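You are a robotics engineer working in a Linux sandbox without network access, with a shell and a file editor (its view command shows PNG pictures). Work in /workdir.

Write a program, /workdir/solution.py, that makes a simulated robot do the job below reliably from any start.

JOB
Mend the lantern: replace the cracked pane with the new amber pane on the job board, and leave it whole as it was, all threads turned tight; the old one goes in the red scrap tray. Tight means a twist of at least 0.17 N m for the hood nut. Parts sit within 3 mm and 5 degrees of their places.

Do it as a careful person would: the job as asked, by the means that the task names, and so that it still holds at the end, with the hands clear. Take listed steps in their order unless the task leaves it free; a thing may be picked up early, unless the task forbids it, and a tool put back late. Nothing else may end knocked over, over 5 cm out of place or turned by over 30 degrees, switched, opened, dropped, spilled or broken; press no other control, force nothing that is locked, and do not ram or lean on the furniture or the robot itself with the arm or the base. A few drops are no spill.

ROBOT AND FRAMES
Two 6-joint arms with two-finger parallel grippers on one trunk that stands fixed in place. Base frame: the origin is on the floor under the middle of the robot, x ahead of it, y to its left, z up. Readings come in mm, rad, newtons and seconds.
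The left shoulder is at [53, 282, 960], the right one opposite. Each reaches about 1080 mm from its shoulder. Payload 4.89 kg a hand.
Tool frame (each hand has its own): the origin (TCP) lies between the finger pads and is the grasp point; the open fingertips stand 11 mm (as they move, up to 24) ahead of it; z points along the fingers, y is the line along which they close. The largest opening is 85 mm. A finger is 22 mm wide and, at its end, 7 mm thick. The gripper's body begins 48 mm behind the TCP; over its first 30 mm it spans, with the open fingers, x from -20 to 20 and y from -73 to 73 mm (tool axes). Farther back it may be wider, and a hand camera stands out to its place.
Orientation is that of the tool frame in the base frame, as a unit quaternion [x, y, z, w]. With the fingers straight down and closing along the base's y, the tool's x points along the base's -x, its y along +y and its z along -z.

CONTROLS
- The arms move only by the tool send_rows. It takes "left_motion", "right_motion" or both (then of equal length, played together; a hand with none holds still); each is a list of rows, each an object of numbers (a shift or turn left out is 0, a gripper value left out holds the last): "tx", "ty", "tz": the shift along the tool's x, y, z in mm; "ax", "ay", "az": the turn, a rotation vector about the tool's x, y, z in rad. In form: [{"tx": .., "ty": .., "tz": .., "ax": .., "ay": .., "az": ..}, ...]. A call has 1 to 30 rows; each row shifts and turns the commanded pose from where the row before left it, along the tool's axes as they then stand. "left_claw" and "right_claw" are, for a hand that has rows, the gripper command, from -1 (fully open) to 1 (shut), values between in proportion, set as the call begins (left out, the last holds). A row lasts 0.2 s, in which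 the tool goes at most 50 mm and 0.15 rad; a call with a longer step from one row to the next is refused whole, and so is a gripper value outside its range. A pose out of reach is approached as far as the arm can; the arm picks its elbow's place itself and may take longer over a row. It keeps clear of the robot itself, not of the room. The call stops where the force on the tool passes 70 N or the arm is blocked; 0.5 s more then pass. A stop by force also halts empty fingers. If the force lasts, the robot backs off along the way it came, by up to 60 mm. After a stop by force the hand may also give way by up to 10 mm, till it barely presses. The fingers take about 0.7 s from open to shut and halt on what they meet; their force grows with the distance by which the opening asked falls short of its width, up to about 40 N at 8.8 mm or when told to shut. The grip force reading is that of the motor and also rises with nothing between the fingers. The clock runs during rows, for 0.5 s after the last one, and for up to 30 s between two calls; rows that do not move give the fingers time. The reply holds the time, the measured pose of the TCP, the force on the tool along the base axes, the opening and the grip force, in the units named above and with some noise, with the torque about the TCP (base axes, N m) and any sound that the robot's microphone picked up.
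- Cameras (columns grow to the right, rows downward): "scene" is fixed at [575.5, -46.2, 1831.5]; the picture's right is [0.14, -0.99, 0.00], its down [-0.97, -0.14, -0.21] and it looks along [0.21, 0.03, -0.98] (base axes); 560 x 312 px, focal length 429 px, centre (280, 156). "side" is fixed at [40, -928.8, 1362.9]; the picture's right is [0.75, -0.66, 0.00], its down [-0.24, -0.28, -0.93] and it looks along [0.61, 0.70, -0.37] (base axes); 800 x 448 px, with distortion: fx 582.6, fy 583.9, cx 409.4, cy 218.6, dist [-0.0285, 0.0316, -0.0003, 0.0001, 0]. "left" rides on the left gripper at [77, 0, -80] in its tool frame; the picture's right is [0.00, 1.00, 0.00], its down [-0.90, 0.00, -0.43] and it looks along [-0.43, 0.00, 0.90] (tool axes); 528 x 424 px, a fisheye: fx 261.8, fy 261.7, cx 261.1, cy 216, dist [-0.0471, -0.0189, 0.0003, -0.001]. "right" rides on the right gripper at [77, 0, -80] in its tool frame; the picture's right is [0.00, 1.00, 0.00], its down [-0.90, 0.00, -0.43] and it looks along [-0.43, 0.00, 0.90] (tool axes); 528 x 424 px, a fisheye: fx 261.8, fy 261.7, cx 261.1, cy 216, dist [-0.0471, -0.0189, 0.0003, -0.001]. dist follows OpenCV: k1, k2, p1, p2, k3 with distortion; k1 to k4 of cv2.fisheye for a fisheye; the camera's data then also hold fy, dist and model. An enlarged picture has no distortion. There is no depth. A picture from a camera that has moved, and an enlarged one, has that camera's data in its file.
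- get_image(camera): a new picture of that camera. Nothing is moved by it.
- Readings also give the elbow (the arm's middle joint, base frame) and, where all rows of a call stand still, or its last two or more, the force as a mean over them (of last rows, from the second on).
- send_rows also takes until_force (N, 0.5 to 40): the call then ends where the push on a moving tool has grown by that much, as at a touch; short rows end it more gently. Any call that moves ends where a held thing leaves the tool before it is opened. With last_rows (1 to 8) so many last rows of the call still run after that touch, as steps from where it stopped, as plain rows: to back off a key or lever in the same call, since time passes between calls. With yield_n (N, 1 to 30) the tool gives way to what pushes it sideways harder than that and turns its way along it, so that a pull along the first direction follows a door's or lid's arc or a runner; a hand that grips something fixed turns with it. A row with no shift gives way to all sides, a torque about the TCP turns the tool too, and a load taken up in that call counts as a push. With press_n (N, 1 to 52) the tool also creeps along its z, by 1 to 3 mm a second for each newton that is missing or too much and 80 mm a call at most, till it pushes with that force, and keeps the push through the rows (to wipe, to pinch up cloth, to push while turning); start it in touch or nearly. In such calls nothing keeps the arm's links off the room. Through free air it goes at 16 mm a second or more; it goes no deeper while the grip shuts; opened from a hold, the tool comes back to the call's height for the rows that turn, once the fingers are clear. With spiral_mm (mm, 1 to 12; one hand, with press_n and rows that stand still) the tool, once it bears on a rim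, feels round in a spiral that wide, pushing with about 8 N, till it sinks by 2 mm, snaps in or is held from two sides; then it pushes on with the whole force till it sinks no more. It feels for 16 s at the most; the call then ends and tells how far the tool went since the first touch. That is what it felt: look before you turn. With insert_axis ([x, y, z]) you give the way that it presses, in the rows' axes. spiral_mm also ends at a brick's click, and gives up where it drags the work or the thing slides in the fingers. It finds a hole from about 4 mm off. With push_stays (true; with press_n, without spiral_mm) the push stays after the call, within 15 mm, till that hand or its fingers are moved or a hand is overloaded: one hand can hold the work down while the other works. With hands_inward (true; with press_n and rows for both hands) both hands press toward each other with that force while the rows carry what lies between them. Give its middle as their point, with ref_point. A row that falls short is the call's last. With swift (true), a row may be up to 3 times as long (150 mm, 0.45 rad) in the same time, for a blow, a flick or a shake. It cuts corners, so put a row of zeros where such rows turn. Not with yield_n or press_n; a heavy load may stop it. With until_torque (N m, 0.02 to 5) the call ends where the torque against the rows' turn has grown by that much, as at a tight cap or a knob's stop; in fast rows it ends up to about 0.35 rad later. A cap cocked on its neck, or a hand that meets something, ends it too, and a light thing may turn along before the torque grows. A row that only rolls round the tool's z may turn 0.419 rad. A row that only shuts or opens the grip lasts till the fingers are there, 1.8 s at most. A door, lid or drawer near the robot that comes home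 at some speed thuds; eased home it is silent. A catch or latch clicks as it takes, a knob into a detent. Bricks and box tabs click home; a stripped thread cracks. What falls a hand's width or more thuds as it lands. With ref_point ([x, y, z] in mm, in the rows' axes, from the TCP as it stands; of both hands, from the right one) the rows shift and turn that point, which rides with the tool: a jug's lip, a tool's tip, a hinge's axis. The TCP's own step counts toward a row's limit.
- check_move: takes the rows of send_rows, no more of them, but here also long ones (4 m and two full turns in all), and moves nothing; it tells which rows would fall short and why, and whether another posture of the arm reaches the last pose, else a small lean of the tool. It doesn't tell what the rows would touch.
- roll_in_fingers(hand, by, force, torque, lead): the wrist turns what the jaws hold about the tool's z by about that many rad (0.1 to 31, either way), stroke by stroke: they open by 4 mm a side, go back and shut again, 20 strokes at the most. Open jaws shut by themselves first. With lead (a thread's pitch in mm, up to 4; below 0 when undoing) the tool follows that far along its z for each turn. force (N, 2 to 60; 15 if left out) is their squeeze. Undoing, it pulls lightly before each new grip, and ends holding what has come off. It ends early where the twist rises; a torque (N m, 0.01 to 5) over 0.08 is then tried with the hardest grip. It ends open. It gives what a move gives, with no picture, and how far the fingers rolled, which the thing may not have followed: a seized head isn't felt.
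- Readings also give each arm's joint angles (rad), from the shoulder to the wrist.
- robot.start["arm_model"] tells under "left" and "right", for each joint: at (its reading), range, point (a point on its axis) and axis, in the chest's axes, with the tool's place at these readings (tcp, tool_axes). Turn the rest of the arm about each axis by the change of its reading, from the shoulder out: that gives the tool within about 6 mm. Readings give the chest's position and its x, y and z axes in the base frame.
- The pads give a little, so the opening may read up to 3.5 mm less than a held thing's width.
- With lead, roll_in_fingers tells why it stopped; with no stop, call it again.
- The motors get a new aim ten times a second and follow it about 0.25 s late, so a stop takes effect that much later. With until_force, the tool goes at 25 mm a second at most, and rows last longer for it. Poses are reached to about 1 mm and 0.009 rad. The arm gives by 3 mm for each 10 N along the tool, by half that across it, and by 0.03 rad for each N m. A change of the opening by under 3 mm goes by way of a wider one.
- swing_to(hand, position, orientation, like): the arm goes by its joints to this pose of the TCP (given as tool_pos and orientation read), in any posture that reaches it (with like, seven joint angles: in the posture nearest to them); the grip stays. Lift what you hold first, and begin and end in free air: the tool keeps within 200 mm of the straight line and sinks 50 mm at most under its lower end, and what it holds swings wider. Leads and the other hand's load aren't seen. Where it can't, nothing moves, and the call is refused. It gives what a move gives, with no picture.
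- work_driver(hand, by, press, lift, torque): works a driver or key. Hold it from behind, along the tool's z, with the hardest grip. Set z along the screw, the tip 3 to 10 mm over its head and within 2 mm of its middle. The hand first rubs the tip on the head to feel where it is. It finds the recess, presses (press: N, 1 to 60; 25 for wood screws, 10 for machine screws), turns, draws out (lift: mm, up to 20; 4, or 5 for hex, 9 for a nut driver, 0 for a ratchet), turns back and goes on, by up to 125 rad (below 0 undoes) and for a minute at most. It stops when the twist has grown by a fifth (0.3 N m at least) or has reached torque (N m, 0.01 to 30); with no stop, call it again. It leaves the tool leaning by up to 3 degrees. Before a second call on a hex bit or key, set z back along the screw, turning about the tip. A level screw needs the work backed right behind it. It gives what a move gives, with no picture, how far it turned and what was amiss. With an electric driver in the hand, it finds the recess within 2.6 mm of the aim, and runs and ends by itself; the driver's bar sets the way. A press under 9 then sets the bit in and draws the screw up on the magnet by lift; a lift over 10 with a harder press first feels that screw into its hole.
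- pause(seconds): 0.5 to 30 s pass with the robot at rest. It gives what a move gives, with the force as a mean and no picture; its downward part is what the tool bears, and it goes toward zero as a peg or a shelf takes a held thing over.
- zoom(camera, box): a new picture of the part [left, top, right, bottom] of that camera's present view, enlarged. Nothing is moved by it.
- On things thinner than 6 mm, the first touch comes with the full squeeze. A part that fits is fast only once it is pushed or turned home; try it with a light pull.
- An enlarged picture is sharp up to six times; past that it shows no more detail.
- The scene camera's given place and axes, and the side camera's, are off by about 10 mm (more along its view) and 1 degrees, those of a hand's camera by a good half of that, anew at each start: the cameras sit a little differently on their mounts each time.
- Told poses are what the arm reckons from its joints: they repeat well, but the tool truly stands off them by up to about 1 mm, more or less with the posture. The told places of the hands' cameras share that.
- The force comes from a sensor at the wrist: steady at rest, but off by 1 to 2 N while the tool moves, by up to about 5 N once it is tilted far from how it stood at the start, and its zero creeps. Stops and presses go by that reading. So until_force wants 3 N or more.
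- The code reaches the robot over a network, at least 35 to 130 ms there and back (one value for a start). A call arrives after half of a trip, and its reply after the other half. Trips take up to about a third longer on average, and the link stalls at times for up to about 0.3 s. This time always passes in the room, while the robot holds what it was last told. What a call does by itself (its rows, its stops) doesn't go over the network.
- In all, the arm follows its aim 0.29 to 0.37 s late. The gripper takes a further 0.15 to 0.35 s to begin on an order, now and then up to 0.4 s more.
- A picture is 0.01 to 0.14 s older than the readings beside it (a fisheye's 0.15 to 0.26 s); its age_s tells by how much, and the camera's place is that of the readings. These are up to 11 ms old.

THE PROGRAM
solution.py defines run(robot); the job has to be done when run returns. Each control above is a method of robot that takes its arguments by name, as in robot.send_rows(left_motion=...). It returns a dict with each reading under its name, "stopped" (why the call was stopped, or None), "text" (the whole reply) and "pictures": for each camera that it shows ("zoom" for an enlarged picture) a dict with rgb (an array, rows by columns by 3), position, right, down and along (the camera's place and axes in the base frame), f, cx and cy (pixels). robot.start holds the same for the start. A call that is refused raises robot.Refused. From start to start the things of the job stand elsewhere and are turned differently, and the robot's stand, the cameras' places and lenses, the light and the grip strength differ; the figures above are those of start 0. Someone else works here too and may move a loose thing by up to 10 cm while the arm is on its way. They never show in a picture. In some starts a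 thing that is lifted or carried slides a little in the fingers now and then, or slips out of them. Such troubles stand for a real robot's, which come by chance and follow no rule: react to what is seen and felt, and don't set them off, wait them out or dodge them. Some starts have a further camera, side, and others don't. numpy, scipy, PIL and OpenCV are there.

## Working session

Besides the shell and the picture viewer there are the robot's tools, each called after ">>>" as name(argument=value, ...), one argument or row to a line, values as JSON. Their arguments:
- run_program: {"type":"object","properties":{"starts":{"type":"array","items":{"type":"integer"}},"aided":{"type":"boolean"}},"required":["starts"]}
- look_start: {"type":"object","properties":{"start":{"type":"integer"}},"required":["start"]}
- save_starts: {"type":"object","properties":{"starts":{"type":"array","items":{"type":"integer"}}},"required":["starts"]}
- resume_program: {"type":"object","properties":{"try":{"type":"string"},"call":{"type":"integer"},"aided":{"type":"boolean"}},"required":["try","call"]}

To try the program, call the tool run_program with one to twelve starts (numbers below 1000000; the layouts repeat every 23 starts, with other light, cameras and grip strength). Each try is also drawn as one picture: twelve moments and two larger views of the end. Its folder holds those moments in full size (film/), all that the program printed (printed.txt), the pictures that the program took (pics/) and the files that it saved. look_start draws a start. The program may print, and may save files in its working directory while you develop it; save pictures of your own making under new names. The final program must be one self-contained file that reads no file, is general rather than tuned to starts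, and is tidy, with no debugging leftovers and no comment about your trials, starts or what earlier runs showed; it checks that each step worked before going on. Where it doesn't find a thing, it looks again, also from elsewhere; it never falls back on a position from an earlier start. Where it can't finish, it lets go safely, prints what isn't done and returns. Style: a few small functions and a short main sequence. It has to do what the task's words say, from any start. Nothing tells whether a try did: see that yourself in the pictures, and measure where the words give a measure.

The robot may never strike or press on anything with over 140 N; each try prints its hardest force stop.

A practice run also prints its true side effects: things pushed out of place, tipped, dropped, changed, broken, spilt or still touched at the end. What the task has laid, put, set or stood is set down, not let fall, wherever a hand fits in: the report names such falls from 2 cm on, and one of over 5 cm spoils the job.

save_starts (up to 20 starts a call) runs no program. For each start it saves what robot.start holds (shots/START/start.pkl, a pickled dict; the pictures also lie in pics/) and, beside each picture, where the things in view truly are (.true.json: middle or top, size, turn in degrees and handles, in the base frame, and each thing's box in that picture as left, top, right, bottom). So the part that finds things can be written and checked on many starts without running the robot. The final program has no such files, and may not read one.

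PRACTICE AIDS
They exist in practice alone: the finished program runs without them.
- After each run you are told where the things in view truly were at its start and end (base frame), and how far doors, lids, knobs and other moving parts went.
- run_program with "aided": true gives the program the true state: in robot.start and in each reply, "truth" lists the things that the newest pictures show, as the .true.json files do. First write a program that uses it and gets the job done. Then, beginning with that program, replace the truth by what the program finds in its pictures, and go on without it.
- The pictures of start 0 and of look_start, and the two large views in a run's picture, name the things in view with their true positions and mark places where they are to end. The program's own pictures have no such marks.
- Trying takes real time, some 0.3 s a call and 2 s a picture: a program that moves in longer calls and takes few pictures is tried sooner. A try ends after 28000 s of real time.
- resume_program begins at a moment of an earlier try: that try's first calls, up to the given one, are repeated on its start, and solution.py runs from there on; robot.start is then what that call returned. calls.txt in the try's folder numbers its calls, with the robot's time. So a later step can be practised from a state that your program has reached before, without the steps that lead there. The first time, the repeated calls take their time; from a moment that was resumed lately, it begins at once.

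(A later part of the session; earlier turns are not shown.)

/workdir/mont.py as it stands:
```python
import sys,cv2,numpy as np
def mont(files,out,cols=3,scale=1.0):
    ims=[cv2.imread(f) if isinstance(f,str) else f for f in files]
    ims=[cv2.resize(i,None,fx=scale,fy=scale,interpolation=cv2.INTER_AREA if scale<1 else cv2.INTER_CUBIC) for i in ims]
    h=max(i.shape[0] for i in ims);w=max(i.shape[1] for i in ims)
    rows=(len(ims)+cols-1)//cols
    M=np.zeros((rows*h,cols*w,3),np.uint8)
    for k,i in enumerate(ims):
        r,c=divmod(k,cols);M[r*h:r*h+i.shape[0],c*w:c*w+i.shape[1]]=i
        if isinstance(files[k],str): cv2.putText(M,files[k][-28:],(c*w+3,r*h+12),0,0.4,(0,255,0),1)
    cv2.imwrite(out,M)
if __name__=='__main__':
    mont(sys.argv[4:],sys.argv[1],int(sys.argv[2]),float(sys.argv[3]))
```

View /workdir/v/a.png

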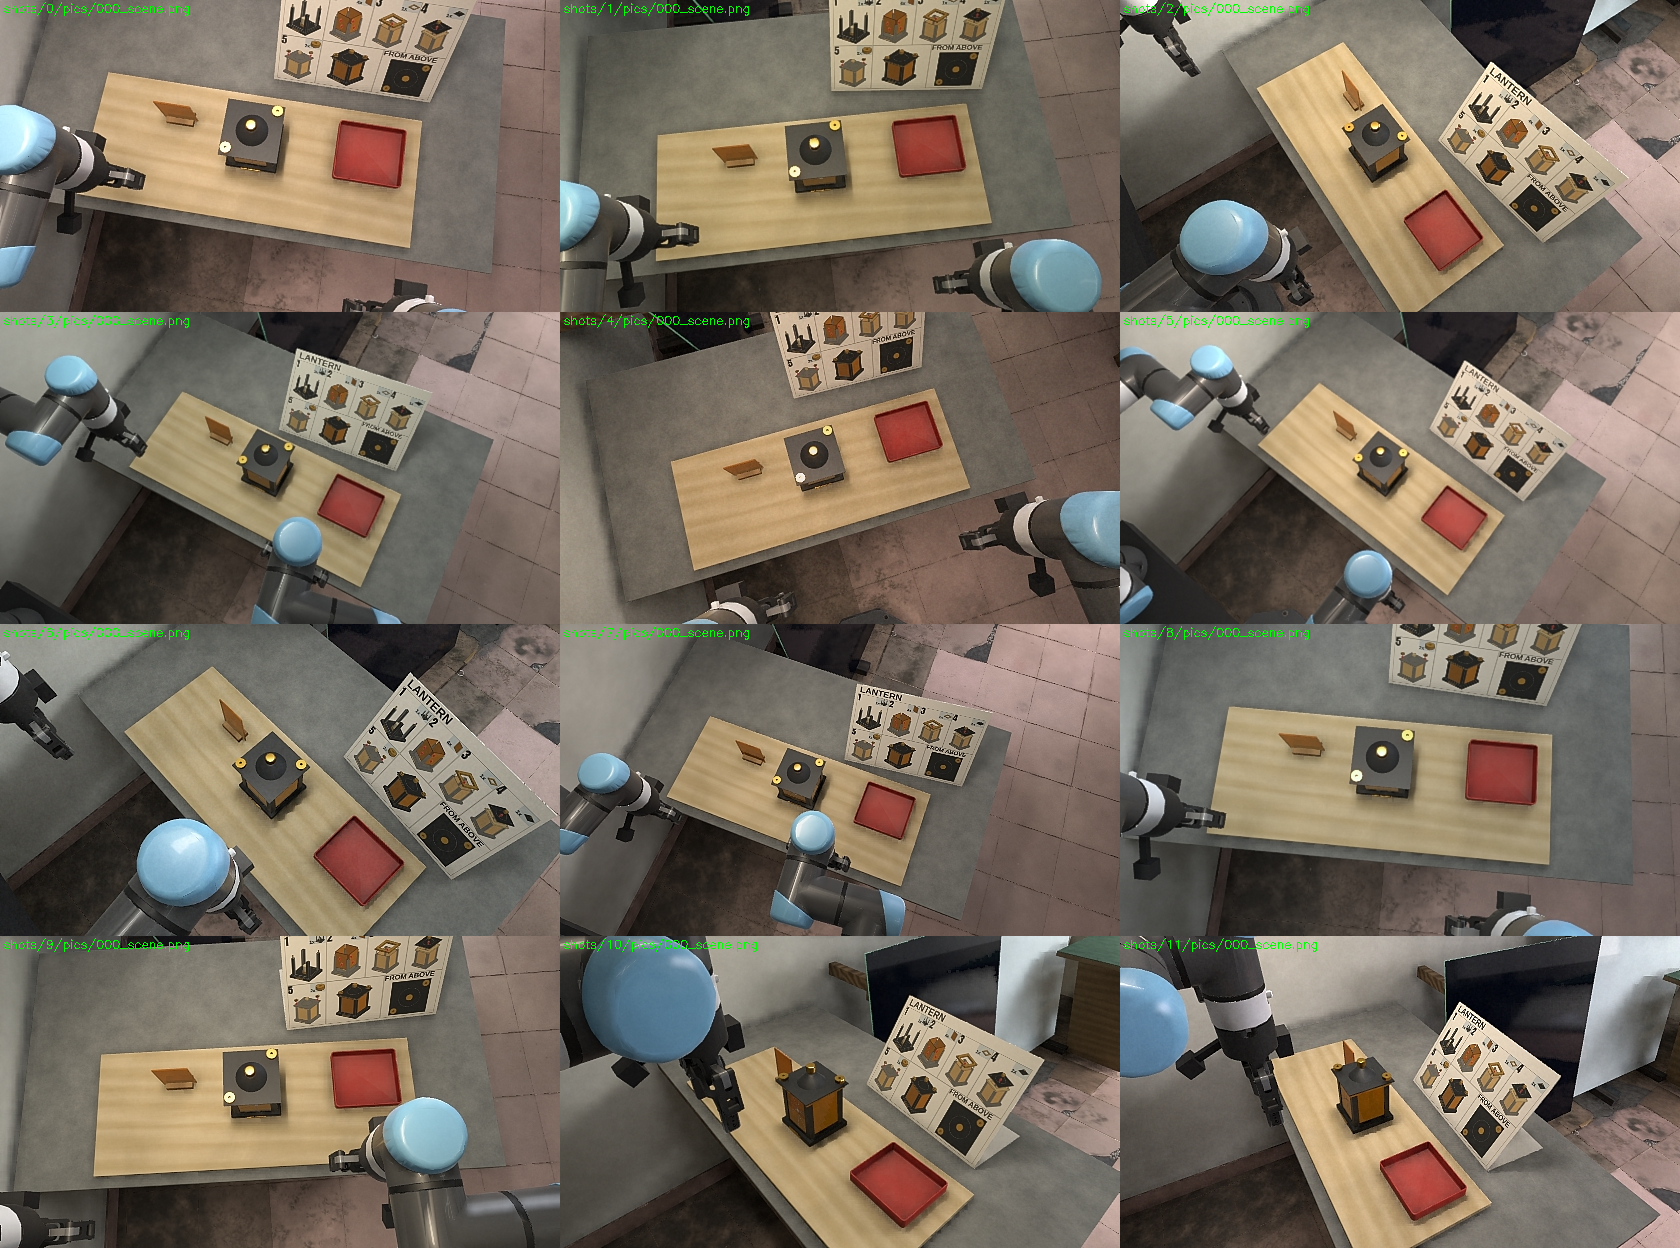

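View /workdir/v/b.png

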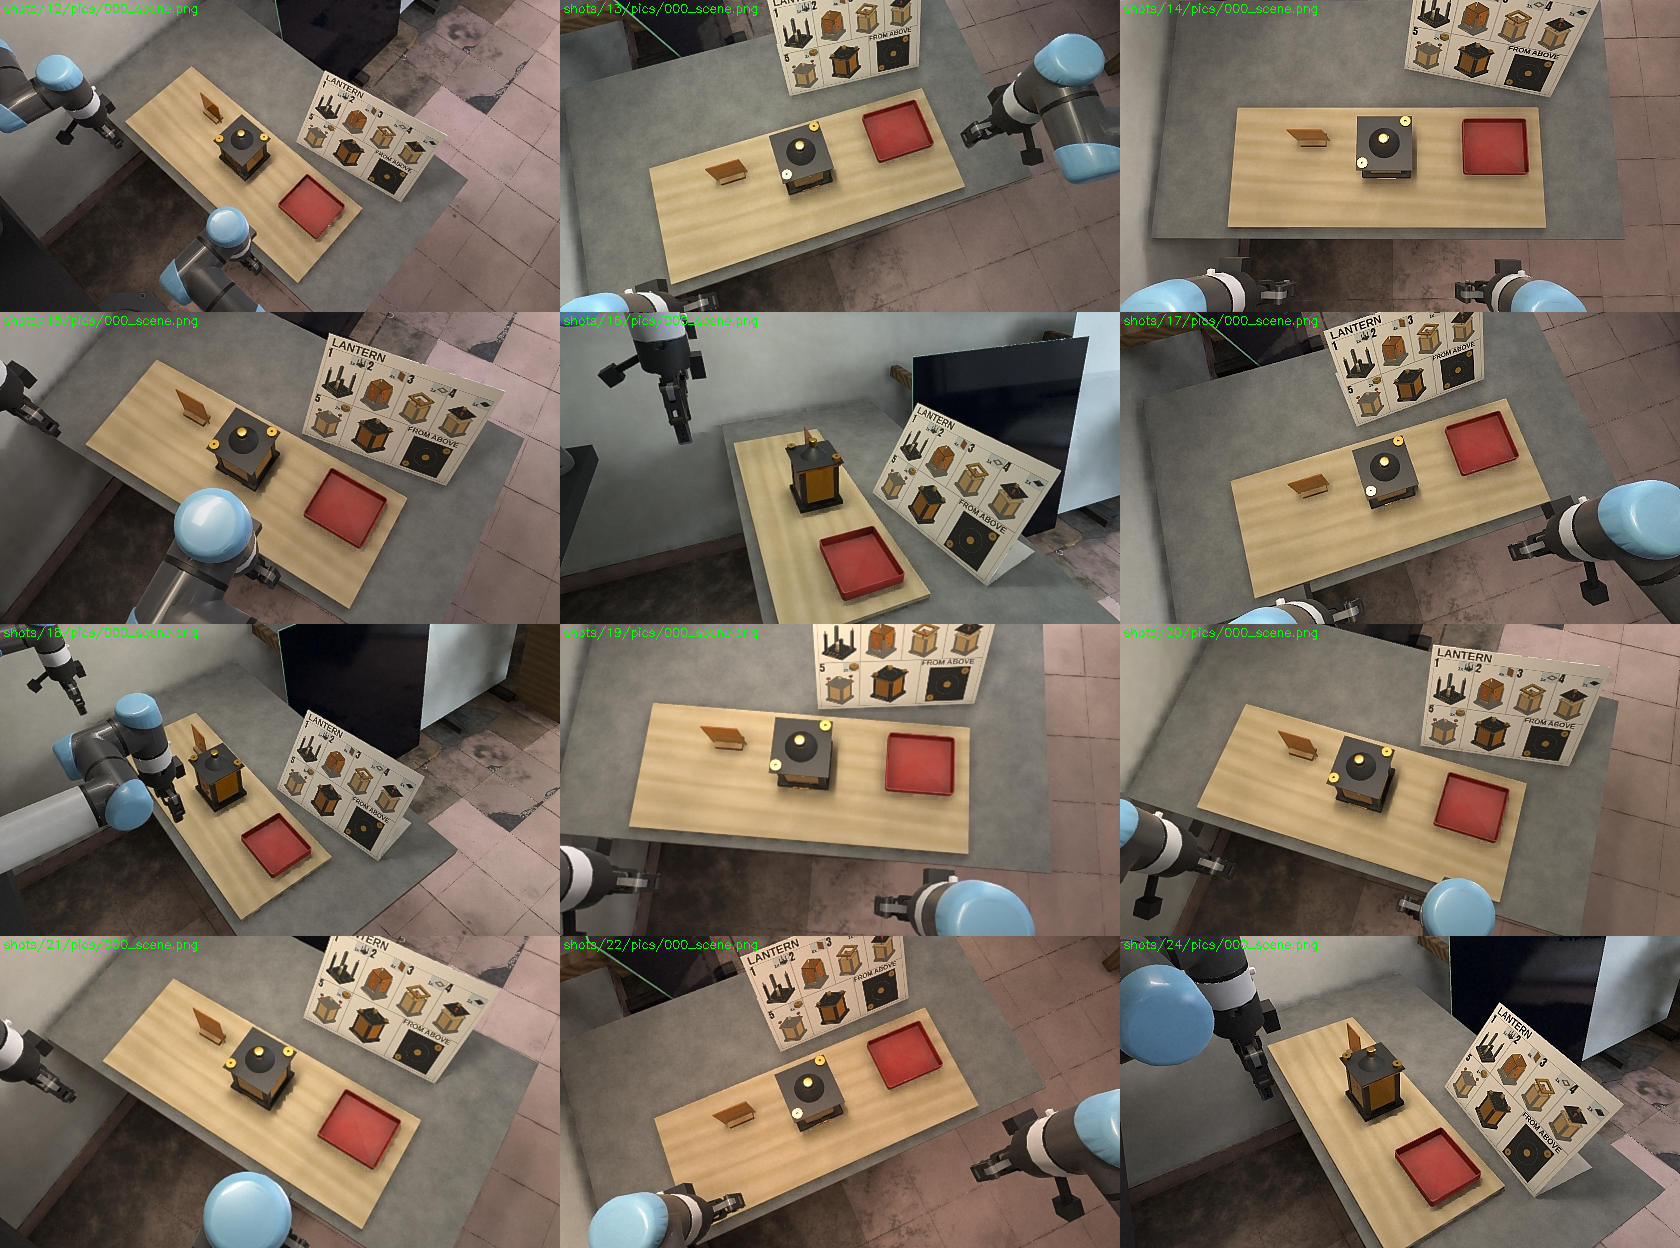

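```bash
cd /workdir; cat > lib.py <<'E'
import numpy as np, cv2
from scipy.spatial.transform import Rotation as Rot

def down(yaw=0.0, pitch=0.0):
    """fingers down; yaw about base z (deg); pitch>0 tips the fingers toward the camera's far side"""
    return Rot.from_euler('z', yaw, degrees=True) * Rot.from_euler('y', 180 - pitch, degrees=True)

class Arm:
    def __init__(s, robot, name):
        s.r, s.n, s.last = robot, name, robot.start
    @property
    def pos(s): return np.array(s.last[s.n + '_tool_pos'], float)
    @property
    def rot(s): return Rot.from_quat(s.last[s.n + '_orientation'])
    @property
    def force(s): return np.array(s.last[s.n + '_wrist_force'], float)
    @property
    def torque(s): return np.array(s.last[s.n + '_ft_torque'], float)
    @property
    def opening(s): return s.last[s.n + '_opening']
    def rows(s, pos, rot, step=40, turn=0.14):
        p0, r0 = s.pos, s.rot
        rv = (r0.inv() * rot).as_rotvec()
        n = max(1, int(np.ceil(max(np.linalg.norm(pos - p0) / step, np.linalg.norm(rv) / turn))))
        out = []
        for i in range(n):
            ri = r0 * Rot.from_rotvec(rv * i / n)
            t = ri.inv().apply((pos - p0) / n)
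            out.append(dict(zip(('tx', 'ty', 'tz', 'ax', 'ay', 'az'), map(float, [*t, *(rv / n)]))))
        return out
    def send(s, rows, claw=None, **kw):
        for i in range(0, len(rows), 30):
            a = {s.n + '_motion': rows[i:i + 30], **kw}
            if claw is not None: a[s.n + '_claw'] = float(claw)
            s.last = s.r.send_rows(**a)
            if s.last['stopped']: break
        return s.last
    def move(s, pos=None, rot=None, step=40, claw=None, still=0, **kw):
        pos = s.pos if pos is None else np.array(pos, float)
        rot = s.rot if rot is None else rot
        return s.send(s.rows(pos, rot, step) + [{'tx':0.0}] * still, claw, **kw)
    def grip(s, claw, n=1):
        return s.send([{'tx':0.0}] * n, claw)
    def show(s, tag=''):
        print(tag, 't', s.last['t'], 'pos', s.pos, 'rot', np.round((s.rot*down().inv()).as_rotvec(degrees=True), 2), 'F', s.force, 'T', s.torque, 'open', s.opening, 'gf', s.last[s.n+'_gripper_force'], 'stop', s.last['stopped'], [l for l in s.last['text'].split('\n') if not l.startswith(('left_','right_','t:','chest'))])

def look_at(cam_pos, target, yaw_hint=None):
    """tool pose that puts the hand camera at cam_pos looking at the target"""
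    a = np.array(target, float) - cam_pos; a /= np.linalg.norm(a)
    r = np.array([0, 1., 0]) if yaw_hint is None else np.array(yaw_hint, float)
    r = r - a * (r @ a); r /= np.linalg.norm(r)
    d = np.cross(a, r)
    C = np.column_stack([r, d, a])
    T = np.column_stack([[0, 1, 0], [-0.9026, 0, -0.4305], [-0.4305, 0, 0.9026]])
    R = Rot.from_matrix(C @ T.T)
    return np.array(cam_pos, float) - R.apply([77, 0, -80]), R
E
cat > mk.sh <<'E'
#!/bin/bash
cat lib.py "$1" > solution.py
E
chmod +x mk.sh
cat > e1.py <<'E'
def run(robot):
    L, R = Arm(robot, 'left'), Arm(robot, 'right')
    robot.zoom(camera='side', box=[440, 135, 650, 320])
    robot.zoom(camera='side', box=[450, 140, 560, 230])
    robot.zoom(camera='side', box=[520, 160, 645, 250])
    robot.zoom(camera='side', box=[320, 175, 440, 295])
    robot.zoom(camera='scene', box=[270, 0, 380, 90])
    robot.zoom(camera='scene', box=[360, 0, 470, 105])
    robot.zoom(camera='scene', box=[205, 85, 305, 185])
    robot.zoom(camera='scene', box=[135, 80, 225, 140])
    L.move([650, 50, 1030], down(0, 0)); L.show()
    p = robot.get_image(camera='left'); print(p['text'])
    p = robot.zoom(camera='left', box=[160, 130, 360, 330]); print(p['text'], {k:(v if k!='rgb' else v.shape) for k,v in p['pictures']['zoom'].items()})
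    L.move([640, 50, 880], down(0, 30)); L.show()
    robot.get_image(camera='left')
    robot.zoom(camera='left', box=[160, 110, 360, 310])
    L.move([720, 250, 900], down(0, 20)); L.show()
    robot.get_image(camera='left')
    robot.zoom(camera='left', box=[160, 110, 360, 310])
    L.move([720, 250, 1030], down(0, 0)); L.show()
    L.move([775, 100, 1000], down(0, 0)); L.show()
    robot.get_image(camera='left')
    robot.zoom(camera='left', box=[200, 150, 320, 270])
E
./mk.sh e1.py
```

```text
(no output)
```

>>> run_program(
  starts=[0],
  aided=true,
)

```text
start 0: the program ran to its end; ended at 11 s after 21 calls; force stops 0; side effects: none; picture: runs/003_start0/film.png
truly, at the start (base frame, mm): amber pane middle [865.0, 250.0, 812.0], turned -90.0 degrees; amber pane middle [825.0, 0.0, 828.0], turned 0.0 degrees; amber pane middle [825.0, 100.0, 828.0], turned 0.0 degrees; brass keeper middle [825.0, 50.0, 892.0], turned -90.0 degrees; lantern hood middle [825.0, 50.0, 923.0], turned -90.0 degrees; hood nut middle [775.0, 100.0, 908.0], turned -90.0 degrees; hood nut middle [875.0, 0.0, 908.0], turned -90.0 degrees; cracked pane middle [775.0, 50.0, 828.0], turned -90.0 degrees; red scrap tray top [845.0, -240.0, 759.0], turned -90.0 degrees; lantern frame middle [824.0, 50.0, 830.0], turned -90.0 degrees; job board middle [795.0, 50.0, 755.0], turned -90.0 degrees
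truly, at the end (base frame, mm): amber pane middle [865.0, 250.0, 812.0], turned -90.0 degrees; amber pane middle [825.0, 0.0, 828.0], turned 0.0 degrees; brass keeper middle [825.0, 50.0, 892.0], turned -90.0 degrees; lantern hood middle [825.0, 50.0, 923.0], turned -90.0 degrees; hood nut middle [775.0, 100.0, 908.0], turned -90.0 degrees; hood nut middle [875.0, 0.0, 908.0], turned -90.0 degrees; cracked pane middle [775.0, 50.0, 828.0], turned -90.0 degrees; red scrap tray top [845.0, -240.0, 759.0], turned -90.0 degrees; lantern frame middle [824.0, 50.0, 830.0], turned -90.0 degrees; job board middle [795.0, 50.0, 755.0], turned -90.0 degrees; scrap tray middle [845.0, -240.0, 770.0], turned -90.0 degrees
 t 3.0 pos [ 650.2   50.3 1029.7] rot [0.11 0.   0.  ] F [0.2 0.1 1. ] T [-0.03  0.05  0.01] open 85.0 gf 0.1 stop None ["left joints allow a turn about the tool's z of: [3.316, -2.618]"]
taken
2.28 times; it has an f, cx and cy of its own {'position': array([ 574.4,   49.9, 1110. ]), 'right': array([1.1e-03, 1.0e+00, 5.0e-04]), 'down': array([ 0.9025, -0.0011,  0.4307]), 'along': array([ 0.4307, -0.    , -0.9025]), 'f': 597.4, 'cx': 267.1, 'cy': 222.4, 'age_s': 0.184, 'rgb': (528, 528, 3)}
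 t 4.8 pos [640.   49.8 880.9] rot [ -0.   -29.8    0.35] F [-0.5 -1.7  0.1] T [ 0.21 -0.05  0.14] open 85.0 gf 0.1 stop None ["left joints allow a turn about the tool's z of: [3.316, -2.618]"]
 t 7.1 pos [721.3 250.3 899.6] rot [ -0.12 -20.28  -0.12] F [-0.6 -1.   0.1] T [ 0.13 -0.09  0.05] open 85.0 gf 0.0 stop None ["left joints allow a turn about the tool's z of: [2.967, -2.967]"]
 t 8.9 pos [ 719.4  249.7 1029.9] rot [ 0.    0.   -0.11] F [0.2 0.4 0.2] T [-0.06  0.04  0.  ] open 85.0 gf 0.1 stop None ["left joints allow a turn about the tool's z of: [2.967, -2.967]"]
 t 10.8 pos [774.7  99.5 999.6] rot [ 0.11  0.11 -0.11] F [0.5 0.1 0. ] T [-0.02  0.09  0.  ] open 85.0 gf 0.0 stop None ["left joints allow a turn about the tool's z of: [3.316, -2.793]"]
```

```bash
cd /workdir; ls runs/003_start0 runs/003_start0/pics; cat runs/003_start0/calls.txt | cut -c1-200; python3 mont.py v/a.png 3 1 $(ls runs/003_start0/pics/*zoom*.png | head -6)
```

```text
runs/003_start0:
calls.txt
film
film.png
pics
printed.txt
solution.py

runs/003_start0/pics:
000_left.json
000_left.png
000_right.json
000_right.png
000_scene.json
000_scene.png
000_side.json
000_side.png
001_zoom.json
001_zoom.png
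002_zoom.json
002_zoom.png
003_zoom.json
003_zoom.png
004_zoom.json
004_zoom.png
005_zoom.json
005_zoom.png
006_zoom.json
006_zoom.png
007_zoom.json
007_zoom.png
008_zoom.json
008_zoom.png
010_left.json
010_left.png
011_zoom.json
011_zoom.png
013_left.json
013_left.png
014_zoom.json
014_zoom.png
017_left.json
017_left.png
018_zoom.json
018_zoom.png
022_left.json
022_left.png
023_zoom.json
023_zoom.png
1 0.1 s zoom
2 0.2 s zoom
3 0.3 s zoom
4 0.4 s zoom
5 0.6 s zoom
6 0.7 s zoom
7 0.8 s zoom
8 0.9 s zoom
9 3.0 s send_rows
10 3.1 s get_image
11 3.2 s zoom
12 4.8 s send_rows
13 4.9 s get_image
14 5.0 s zoom
15 7.1 s send_rows
16 7.2 s get_image
17 7.3 s zoom
18 8.9 s send_rows
19 10.8 s send_rows
20 11.0 s get_image
21 11.1 s zoom
```

View /workdir/v/a.png

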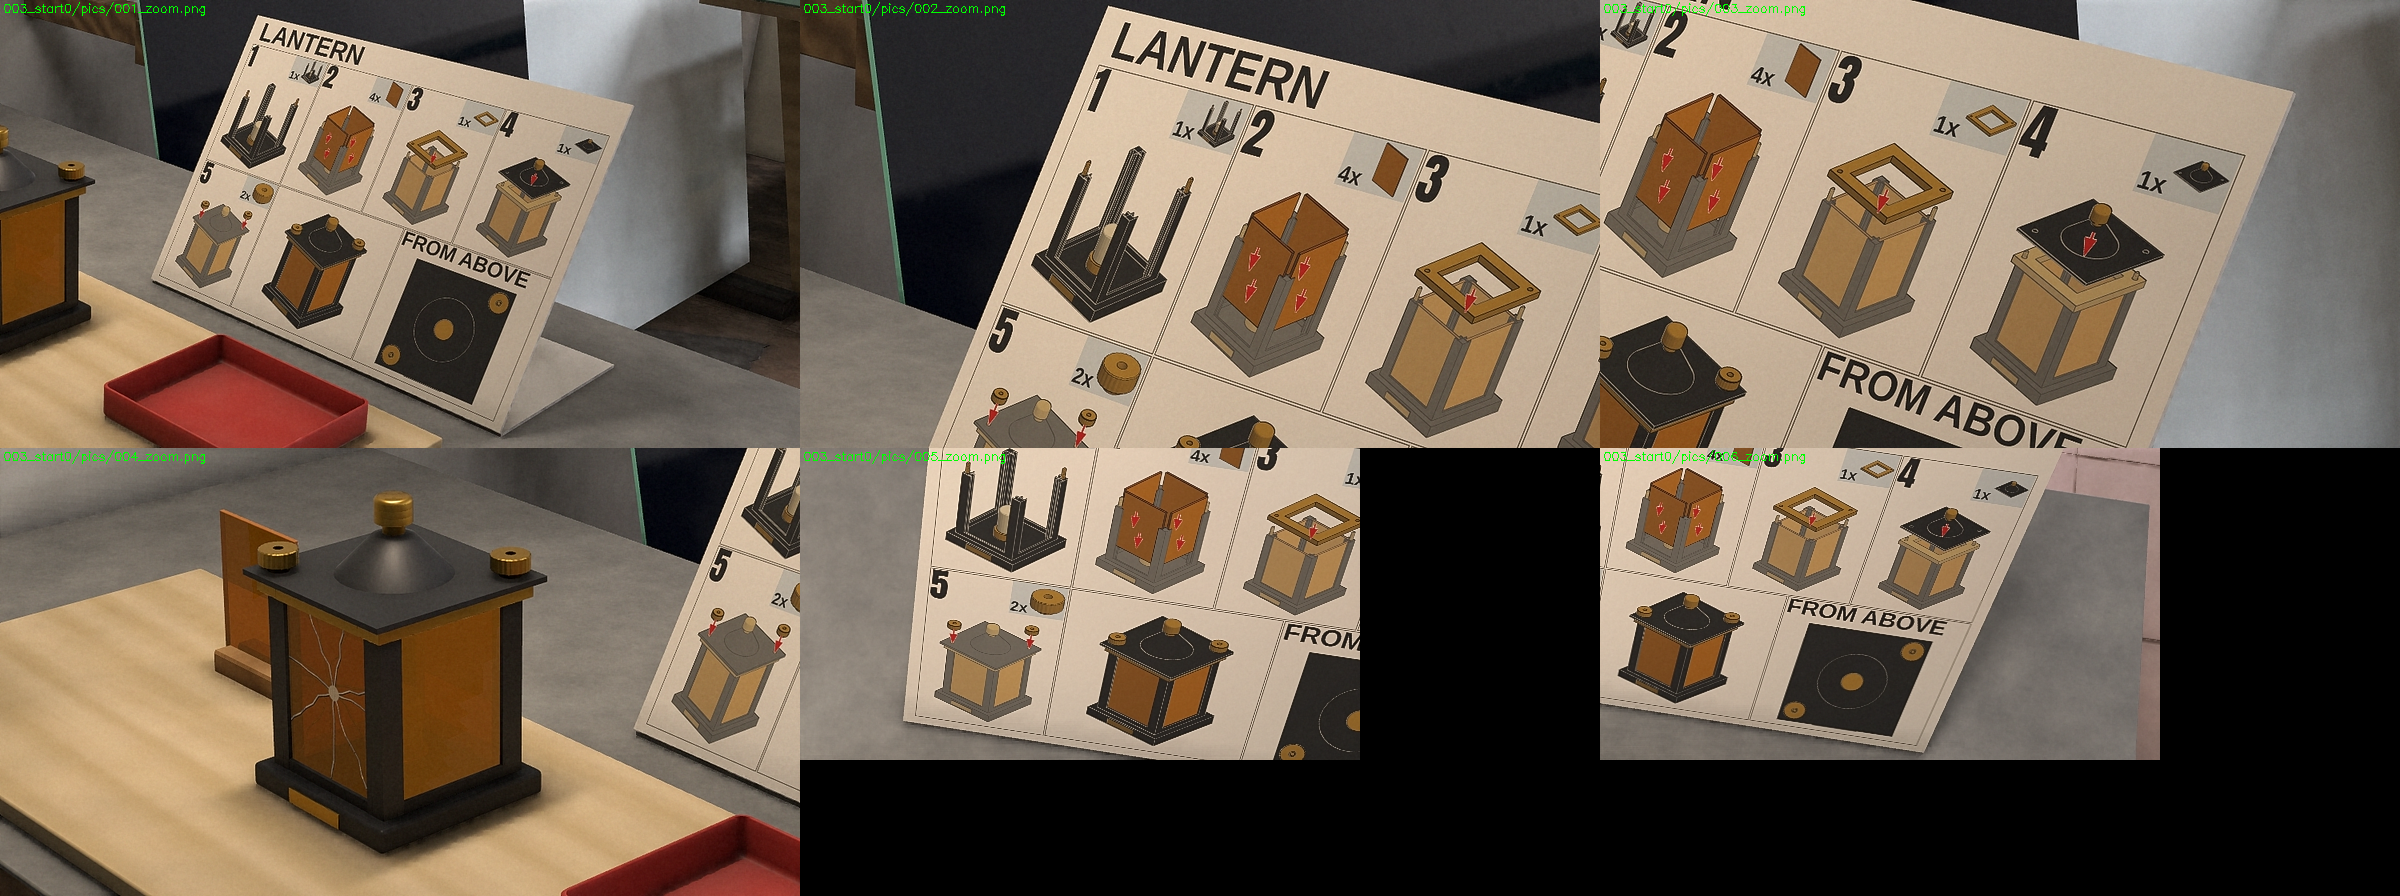

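```bash
cd /workdir; python3 mont.py v/a.png 4 0.9 $(ls runs/003_start0/pics/0{1,2}*.png)
```

```text
(no output)
```

View /workdir/v/a.png

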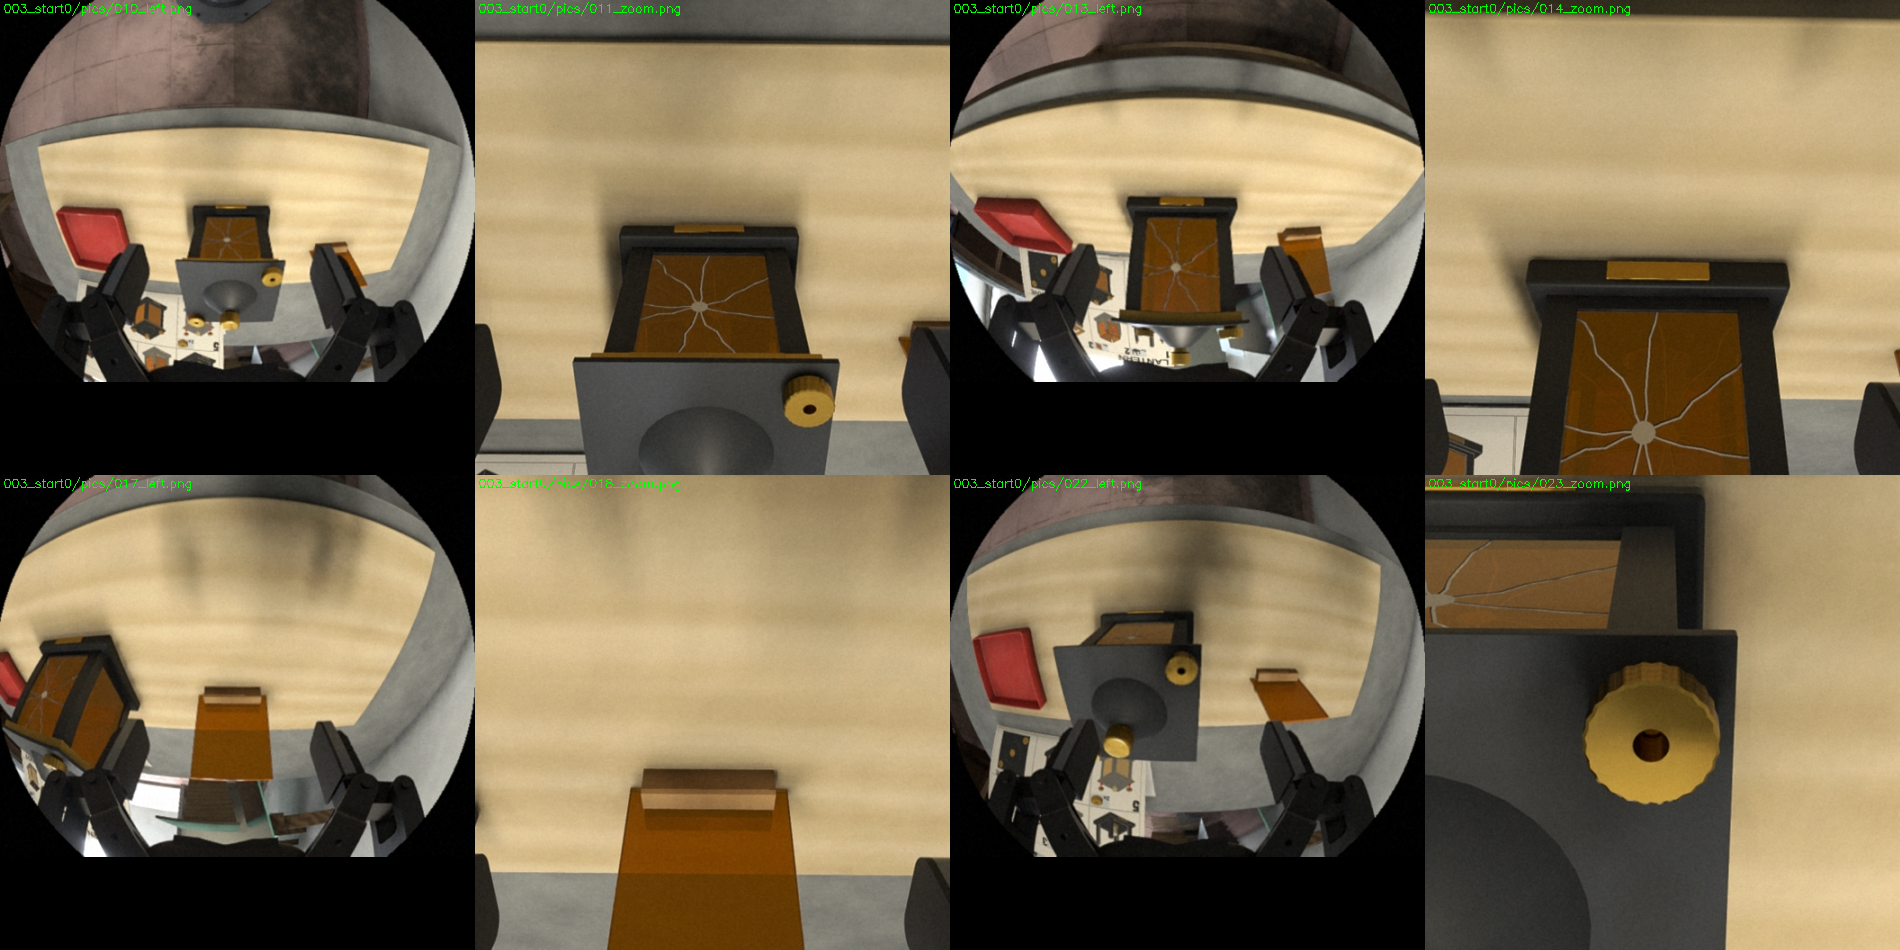

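```bash
cd /workdir; cat > e2.py <<'E'
def truth(robot, cam='scene'):
    r = robot.get_image(camera=cam)
    for t in r['truth']:
        if t['name'] in ('hood nut','lantern frame','lantern hood','brass keeper','cracked pane','amber pane'): print('    ', {k:v for k,v in t.items() if k not in ('box',)})
def run(robot):
    L, R = Arm(robot, 'left'), Arm(robot, 'right')
    for A in (L, R):
        for z in (908, 930):
            print(A.n, z, robot.check_move(**{A.n+'_motion': A.rows(np.array([875., 0, z]), down(), step=400)})['text'])
    L.move([775, 100, 960], down(0, 0), claw=0.0); L.show()
    L.move([775, 100, 921], down(0, 0), step=10, still=2); L.show()
    L.move([775, 100, 890], step=2, until_force=4); L.show('touch')
    L.move(L.pos+[0,0,4], still=2); L.show()
    robot.get_image(camera='left')
    robot.zoom(camera='side', box=[320, 160, 440, 240])
    for c in (0.4, 0.5, 0.6, 1):
        L.grip(c, 3); L.show('grip')
    robot.zoom(camera='side', box=[320, 160, 440, 240])
    for i in range(8):
        L.send([{'az':-0.05}]+[{'tx':0}]*2); L.show('turn')
    truth(robot)
    L.last = robot.roll_in_fingers(hand='left', by=-6.28, force=30, lead=-1.0); print(L.last['text']); L.show()
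    truth(robot)
    L.last = robot.roll_in_fingers(hand='left', by=-6.28, force=30, lead=-1.0); L.show()
    truth(robot)
    robot.zoom(camera='side', box=[320, 160, 440, 240])
E
./mk.sh e2.py
```

```text
(no output)
```

>>> run_program(
  starts=[0],
  aided=true,
)

```text
start 0: the program ran to its end; ended at 105 s after 29 calls; force stops 0; side effects: none; picture: runs/004_start0/film.png
truly, at the start (base frame, mm): amber pane middle [865.0, 250.0, 812.0], turned -90.0 degrees; amber pane middle [825.0, 0.0, 828.0], turned 0.0 degrees; amber pane middle [825.0, 100.0, 828.0], turned 0.0 degrees; brass keeper middle [825.0, 50.0, 892.0], turned -90.0 degrees; lantern hood middle [825.0, 50.0, 923.0], turned -90.0 degrees; hood nut middle [775.0, 100.0, 908.0], turned -90.0 degrees; hood nut middle [875.0, 0.0, 908.0], turned -90.0 degrees; cracked pane middle [775.0, 50.0, 828.0], turned -90.0 degrees; red scrap tray top [845.0, -240.0, 759.0], turned -90.0 degrees; lantern frame middle [824.0, 50.0, 830.0], turned -90.0 degrees; job board middle [795.0, 50.0, 755.0], turned -90.0 degrees
truly, at the end (base frame, mm): amber pane middle [865.0, 250.0, 812.0], turned -90.0 degrees; amber pane middle [825.0, 0.0, 828.0], turned 0.0 degrees; brass keeper middle [825.0, 50.0, 892.0], turned -90.0 degrees; lantern hood middle [825.0, 50.0, 923.0], turned -90.0 degrees; hood nut middle [775.0, 100.0, 910.0], turned -69.0 degrees; hood nut middle [875.0, 0.0, 908.0], turned -90.0 degrees; cracked pane middle [775.0, 50.0, 828.0], turned -90.0 degrees; red scrap tray top [845.0, -240.0, 759.0], turned -90.0 degrees; lantern frame middle [824.0, 50.0, 830.0], turned -90.0 degrees; job board middle [795.0, 50.0, 755.0], turned -90.0 degrees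; scrap tray middle [845.0, -240.0, 770.0], turned -90.0 degrees; lantern leaflet middle [1113.0, -178.0, 873.0], turned -90.0 degrees
lled: -6.283', 'strokes: 4']
     {'name': 'amber pane', 'centre': [865.0, 250.0, 812.0], 'size': [88.0, 4.0, 115.0], 'yaw': -90.0, 'tilt': 0, 'foot_top_z': [755.0, 870.0]}
     {'name': 'amber pane', 'centre': [825.0, 0.0, 828.0], 'size': [88.0, 4.0, 115.0], 'yaw': 0.0, 'tilt': 0, 'foot_top_z': [771.0, 886.0]}
     {'name': 'brass keeper', 'centre': [825.0, 50.0, 892.0], 'size': [120.0, 120.0, 10.0], 'yaw': -90.0, 'tilt': 0, 'foot_top_z': [887.0, 897.0]}
     {'name': 'lantern hood', 'centre': [825.0, 50.0, 923.0], 'size': [132.0, 132.0, 53.0], 'yaw': -90.0, 'tilt': 0, 'foot_top_z': [897.0, 950.0]}
     {'name': 'hood nut', 'centre': [775.0, 100.0, 909.0], 'size': [25.0, 25.0, 14.0], 'yaw': -68.0, 'tilt': 0, 'foot_top_z': [902.0, 916.0]}
     {'name': 'hood nut', 'centre': [875.0, 0.0, 908.0], 'size': [25.0, 25.0, 14.0], 'yaw': -90.0, 'tilt': 0, 'foot_top_z': [901.0, 915.0]}
     {'name': 'cracked pane', 'centre': [775.0, 50.0, 828.0], 'size': [88.0, 4.0, 115.0], 'yaw': -90.0, 'tilt': 0, 'foot_top_z': [771.0, 886.0]}
     {'name': 'lantern frame', 'centre': [824.0, 50.0, 830.0], 'size': [130.0, 132.0, 151.0], 'yaw': -90.0, 'tilt': 0, 'foot_top_z': [755.0, 906.0]}
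 t 105.0 pos [774.7  99.9 928.8] rot [-0.69 -0.69 22.26] F [0.1 0.3 0.5] T [-0.06  0.04 -0.01] open 37.4 gf 0.0 stop None ['fingers rolled: -6.283', 'strokes: 4']
     {'name': 'amber pane', 'centre': [865.0, 250.0, 812.0], 'size': [88.0, 4.0, 115.0], 'yaw': -90.0, 'tilt': 0, 'foot_top_z': [755.0, 870.0]}
     {'name': 'amber pane', 'centre': [825.0, 0.0, 828.0], 'size': [88.0, 4.0, 115.0], 'yaw': 0.0, 'tilt': 0, 'foot_top_z': [771.0, 886.0]}
     {'name': 'brass keeper', 'centre': [825.0, 50.0, 892.0], 'size': [120.0, 120.0, 10.0], 'yaw': -90.0, 'tilt': 0, 'foot_top_z': [887.0, 897.0]}
     {'name': 'lantern hood', 'centre': [825.0, 50.0, 923.0], 'size': [132.0, 132.0, 53.0], 'yaw': -90.0, 'tilt': 0, 'foot_top_z': [897.0, 950.0]}
     {'name': 'hood nut', 'centre': [775.0, 100.0, 910.0], 'size': [25.0, 25.0, 14.0], 'yaw': -69.0, 'tilt': 0, 'foot_top_z': [903.0, 917.0]}
     {'name': 'hood nut', 'centre': [875.0, 0.0, 908.0], 'size': [25.0, 25.0, 14.0], 'yaw': -90.0, 'tilt': 0, 'foot_top_z': [901.0, 915.0]}
     {'name': 'cracked pane', 'centre': [775.0, 50.0, 828.0], 'size': [88.0, 4.0, 115.0], 'yaw': -90.0, 'tilt': 0, 'foot_top_z': [771.0, 886.0]}
     {'name': 'lantern frame', 'centre': [824.0, 50.0, 830.0], 'size': [130.0, 132.0, 151.0], 'yaw': -90.0, 'tilt': 0, 'foot_top_z': [755.0, 906.0]}
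```

```bash
cd /workdir; grep -v "^     {" runs/004_start0/printed.txt | cut -c1-420; python3 mont.py v/a.png 2 1 $(ls runs/004_start0/pics/*zoom*.png)
```

```text
left 908 left hand would fall short: row 1 (row 1: joint 3 at its end (1 is at the shoulder); short by 14.0 mm and 0.0 rad; no clear posture reaches the last pose from here; it does with the tool turned by [0.0, -0.524, 0.0] rad about the base axes)
left 930 left hand would fall short: row 1 (row 1: joint 3 at its end (1 is at the shoulder); short by 23.0 mm and 0.0 rad; no clear posture reaches the last pose from here; it does with the tool turned by [0.0, -0.524, 0.0] rad about the base axes)
right 908 right hand would fall short: row 2 (row 2: joint 3 at its end (1 is at the shoulder); short by 14.0 mm and 0.0 rad; no clear posture reaches the last pose from here; it does with the tool turned by [0.367, -0.367, 0.0] rad about the base axes)
right 930 right hand would fall short: row 2 (row 2: joint 3 at its end (1 is at the shoulder); short by 22.0 mm and 0.0 rad; no clear posture reaches the last pose from here; it does with the tool turned by [0.367, -0.367, 0.0] rad about the base axes)
 t 2.6 pos [775.2  99.8 960. ] rot [0.11 0.11 0.  ] F [-0.3  0.4  0. ] T [-0.06 -0.03  0.02] open 43.0 gf 0.1 stop None ["left joints allow a turn about the tool's z of: [3.316, -2.793]"]
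 t 4.6 pos [775.1 100.1 923.1] rot [-0.23  0.   -0.11] F [-0.7  0.7  4.9] T [-0.09  0.17  0.  ] open 43.0 gf 0.4 stop None ["left joints allow a turn about the tool's z of: [3.316, -2.793]"]
touch t 5.9 pos [775.2 100.3 923.2] rot [-0.23  0.   -0.11] F [0.3 0.5 2. ] T [-0.12  0.04  0.02] open 43.0 gf 1.5 stop stopped in row 3 (left hand): the force on the tool changed by as much as was asked; the commanded pose now lies on the row's line, as far along as the tool got ["left joints allow a turn about the tool's z of: [3.316, -2.793]", "stopped in row 3 (left hand): the force on the tool changed by as much
 t 7.3 pos [775.1 100.5 926.2] rot [0. 0. 0.] F [0.  0.3 0. ] T [-0.04  0.    0.  ] open 43.0 gf 0.0 stop None ["left joints allow a turn about the tool's z of: [3.316, -2.793]"]
grip t 9.5 pos [775.1 100.1 926.2] rot [-0.11  0.   -0.  ] F [ 0.2 -1.9 -0.1] T [-0.06  0.06  0.01] open 25.2 gf 1.0 stop None ["left joints allow a turn about the tool's z of: [3.316, -2.793]"]
grip t 11.3 pos [775.2  99.7 926.2] rot [-0.11  0.   -0.  ] F [ 0.6 -1.5  0. ] T [-0.02  0.08 -0.01] open 24.8 gf 11.0 stop None ["left joints allow a turn about the tool's z of: [3.316, -2.793]"]
grip t 13.1 pos [775.2  99.7 926.2] rot [-0.23  0.   -0.  ] F [ 1.1 -3.5  0.3] T [0.   0.08 0.04] open 24.8 gf 30.2 stop None ["left joints allow a turn about the tool's z of: [3.316, -2.793]"]
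grip t 14.5 pos [775.2  99.8 926.2] rot [-0.23  0.   -0.  ] F [ 1.2 -3.6  0.6] T [0.05 0.09 0.04] open 24.8 gf 39.5 stop None ["left joints allow a turn about the tool's z of: [3.316, -2.793]"]
turn t 16.1 pos [775.2  99.8 926.2] rot [-0.23  0.    2.75] F [ 1.1 -3.1  0.3] T [-0.05  0.07 -0.03] open 24.8 gf 39.2 stop None ["left joints allow a turn about the tool's z of: [3.316, -2.618]"]
turn t 17.5 pos [775.2  99.9 926.2] rot [-0.23  0.    5.96] F [ 0.9 -2.8  0.7] T [-0.07  0.04 -0.03] open 24.8 gf 39.1 stop None ["left joints allow a turn about the tool's z of: [3.316, -2.618]"]
turn t 18.9 pos [775.2  99.9 926.2] rot [-0.23  0.    8.38] F [ 0.7 -3.1  0.7] T [-0.03  0.02 -0.03] open 24.8 gf 39.3 stop None ["left joints allow a turn about the tool's z of: [3.316, -2.618]"]
turn t 20.3 pos [775.2  99.9 926.2] rot [-0.23  0.   11.48] F [ 0.7 -3.3  1. ] T [ 0.    0.02 -0.02] open 24.8 gf 39.3 stop None ["left joints allow a turn about the tool's z of: [3.491, -2.618]"]
turn t 21.7 pos [775.2  99.9 926.2] rot [-0.23 -0.11 14.36] F [ 1.1 -3.2  0.5] T [ 0.02  0.08 -0.03] open 24.8 gf 39.1 stop None ["left joints allow a turn about the tool's z of: [3.491, -2.443]"]
turn t 23.1 pos [775.2  99.9 926.2] rot [-0.23 -0.12 17.14] F [ 0.2 -0.3  0.2] T [ 0.    0.06 -0.03] open 24.8 gf 39.6 stop None ["left joints allow a turn about the tool's z of: [3.491, -2.443]"]
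turn t 24.5 pos [775.2  99.9 926.3] rot [-0.23 -0.12 20.17] F [0.  0.4 0.5] T [-0.06  0.02 -0.02] open 24.8 gf 39.2 stop None ["left joints allow a turn about the tool's z of: [3.665, -2.443]"]
turn t 25.9 pos [775.2  99.9 926.3] rot [-0.23 -0.12 22.84] F [0.5 0.7 0.8] T [-0.09  0.08 -0.03] open 24.8 gf 39.2 stop None ["left joints allow a turn about the tool's z of: [3.665, -2.269]"]
t: 65.5
left_tool_pos: [774.9, 100.0, 927.7]
left_orientation: [-0.196, 0.981, -0.005, 0.004]
left_wrist_force: [0.2, 0.1, 0.3]
left_mean force: [0.06, 0.0, 0.36]
left_ft_torque: [-0.03, 0.04, 0.0]
left_opening: 37.4
left_gripper_force: 0.0
left_joint angles: [0.248, 0.752, 0.0, 1.08, 1.843, 1.566, 0.642]
left_elbow: [340.1, 341.9, 1269.8]
right_tool_pos: [513.9, -224.9, 1147.1]
right_orientation: [0.001, 1.0, 0.0, 0.0]
right_wrist_force: [-0.7, 0.9, 0.7]
right_mean force: [-0.36, 0.71, 0.91]
right_ft_torque: [-0.13, -0.09, 0.01]
right_opening: 85.0
right_gripper_force: 0.1
right_joint angles: [0.131, -0.038, 0.0, 1.599, 1.56, 1.571, 0.133]
right_elbow: [43.1, -414.9, 1385.0]
chest position: [0.1, 0.0, 959.9]
chest axes: [[1.0, 0.0, 0.0], [0.0, 1.0, 0.0], [0.0, 0.0, 1.0]]
fingers rolled: -6.283
strokes: 4
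 t 65.5 pos [774.9 100.  927.7] rot [-0.58 -0.46 22.6 ] F [0.2 0.1 0.3] T [-0.03  0.04  0.  ] open 37.4 gf 0.0 stop None ['fingers rolled: -6.283', 'strokes: 4']
 t 105.0 pos [774.7  99.9 928.8] rot [-0.69 -0.69 22.26] F [0.1 0.3 0.5] T [-0.06  0.04 -0.01] open 37.4 gf 0.0 stop None ['fingers rolled: -6.283', 'strokes: 4']
```

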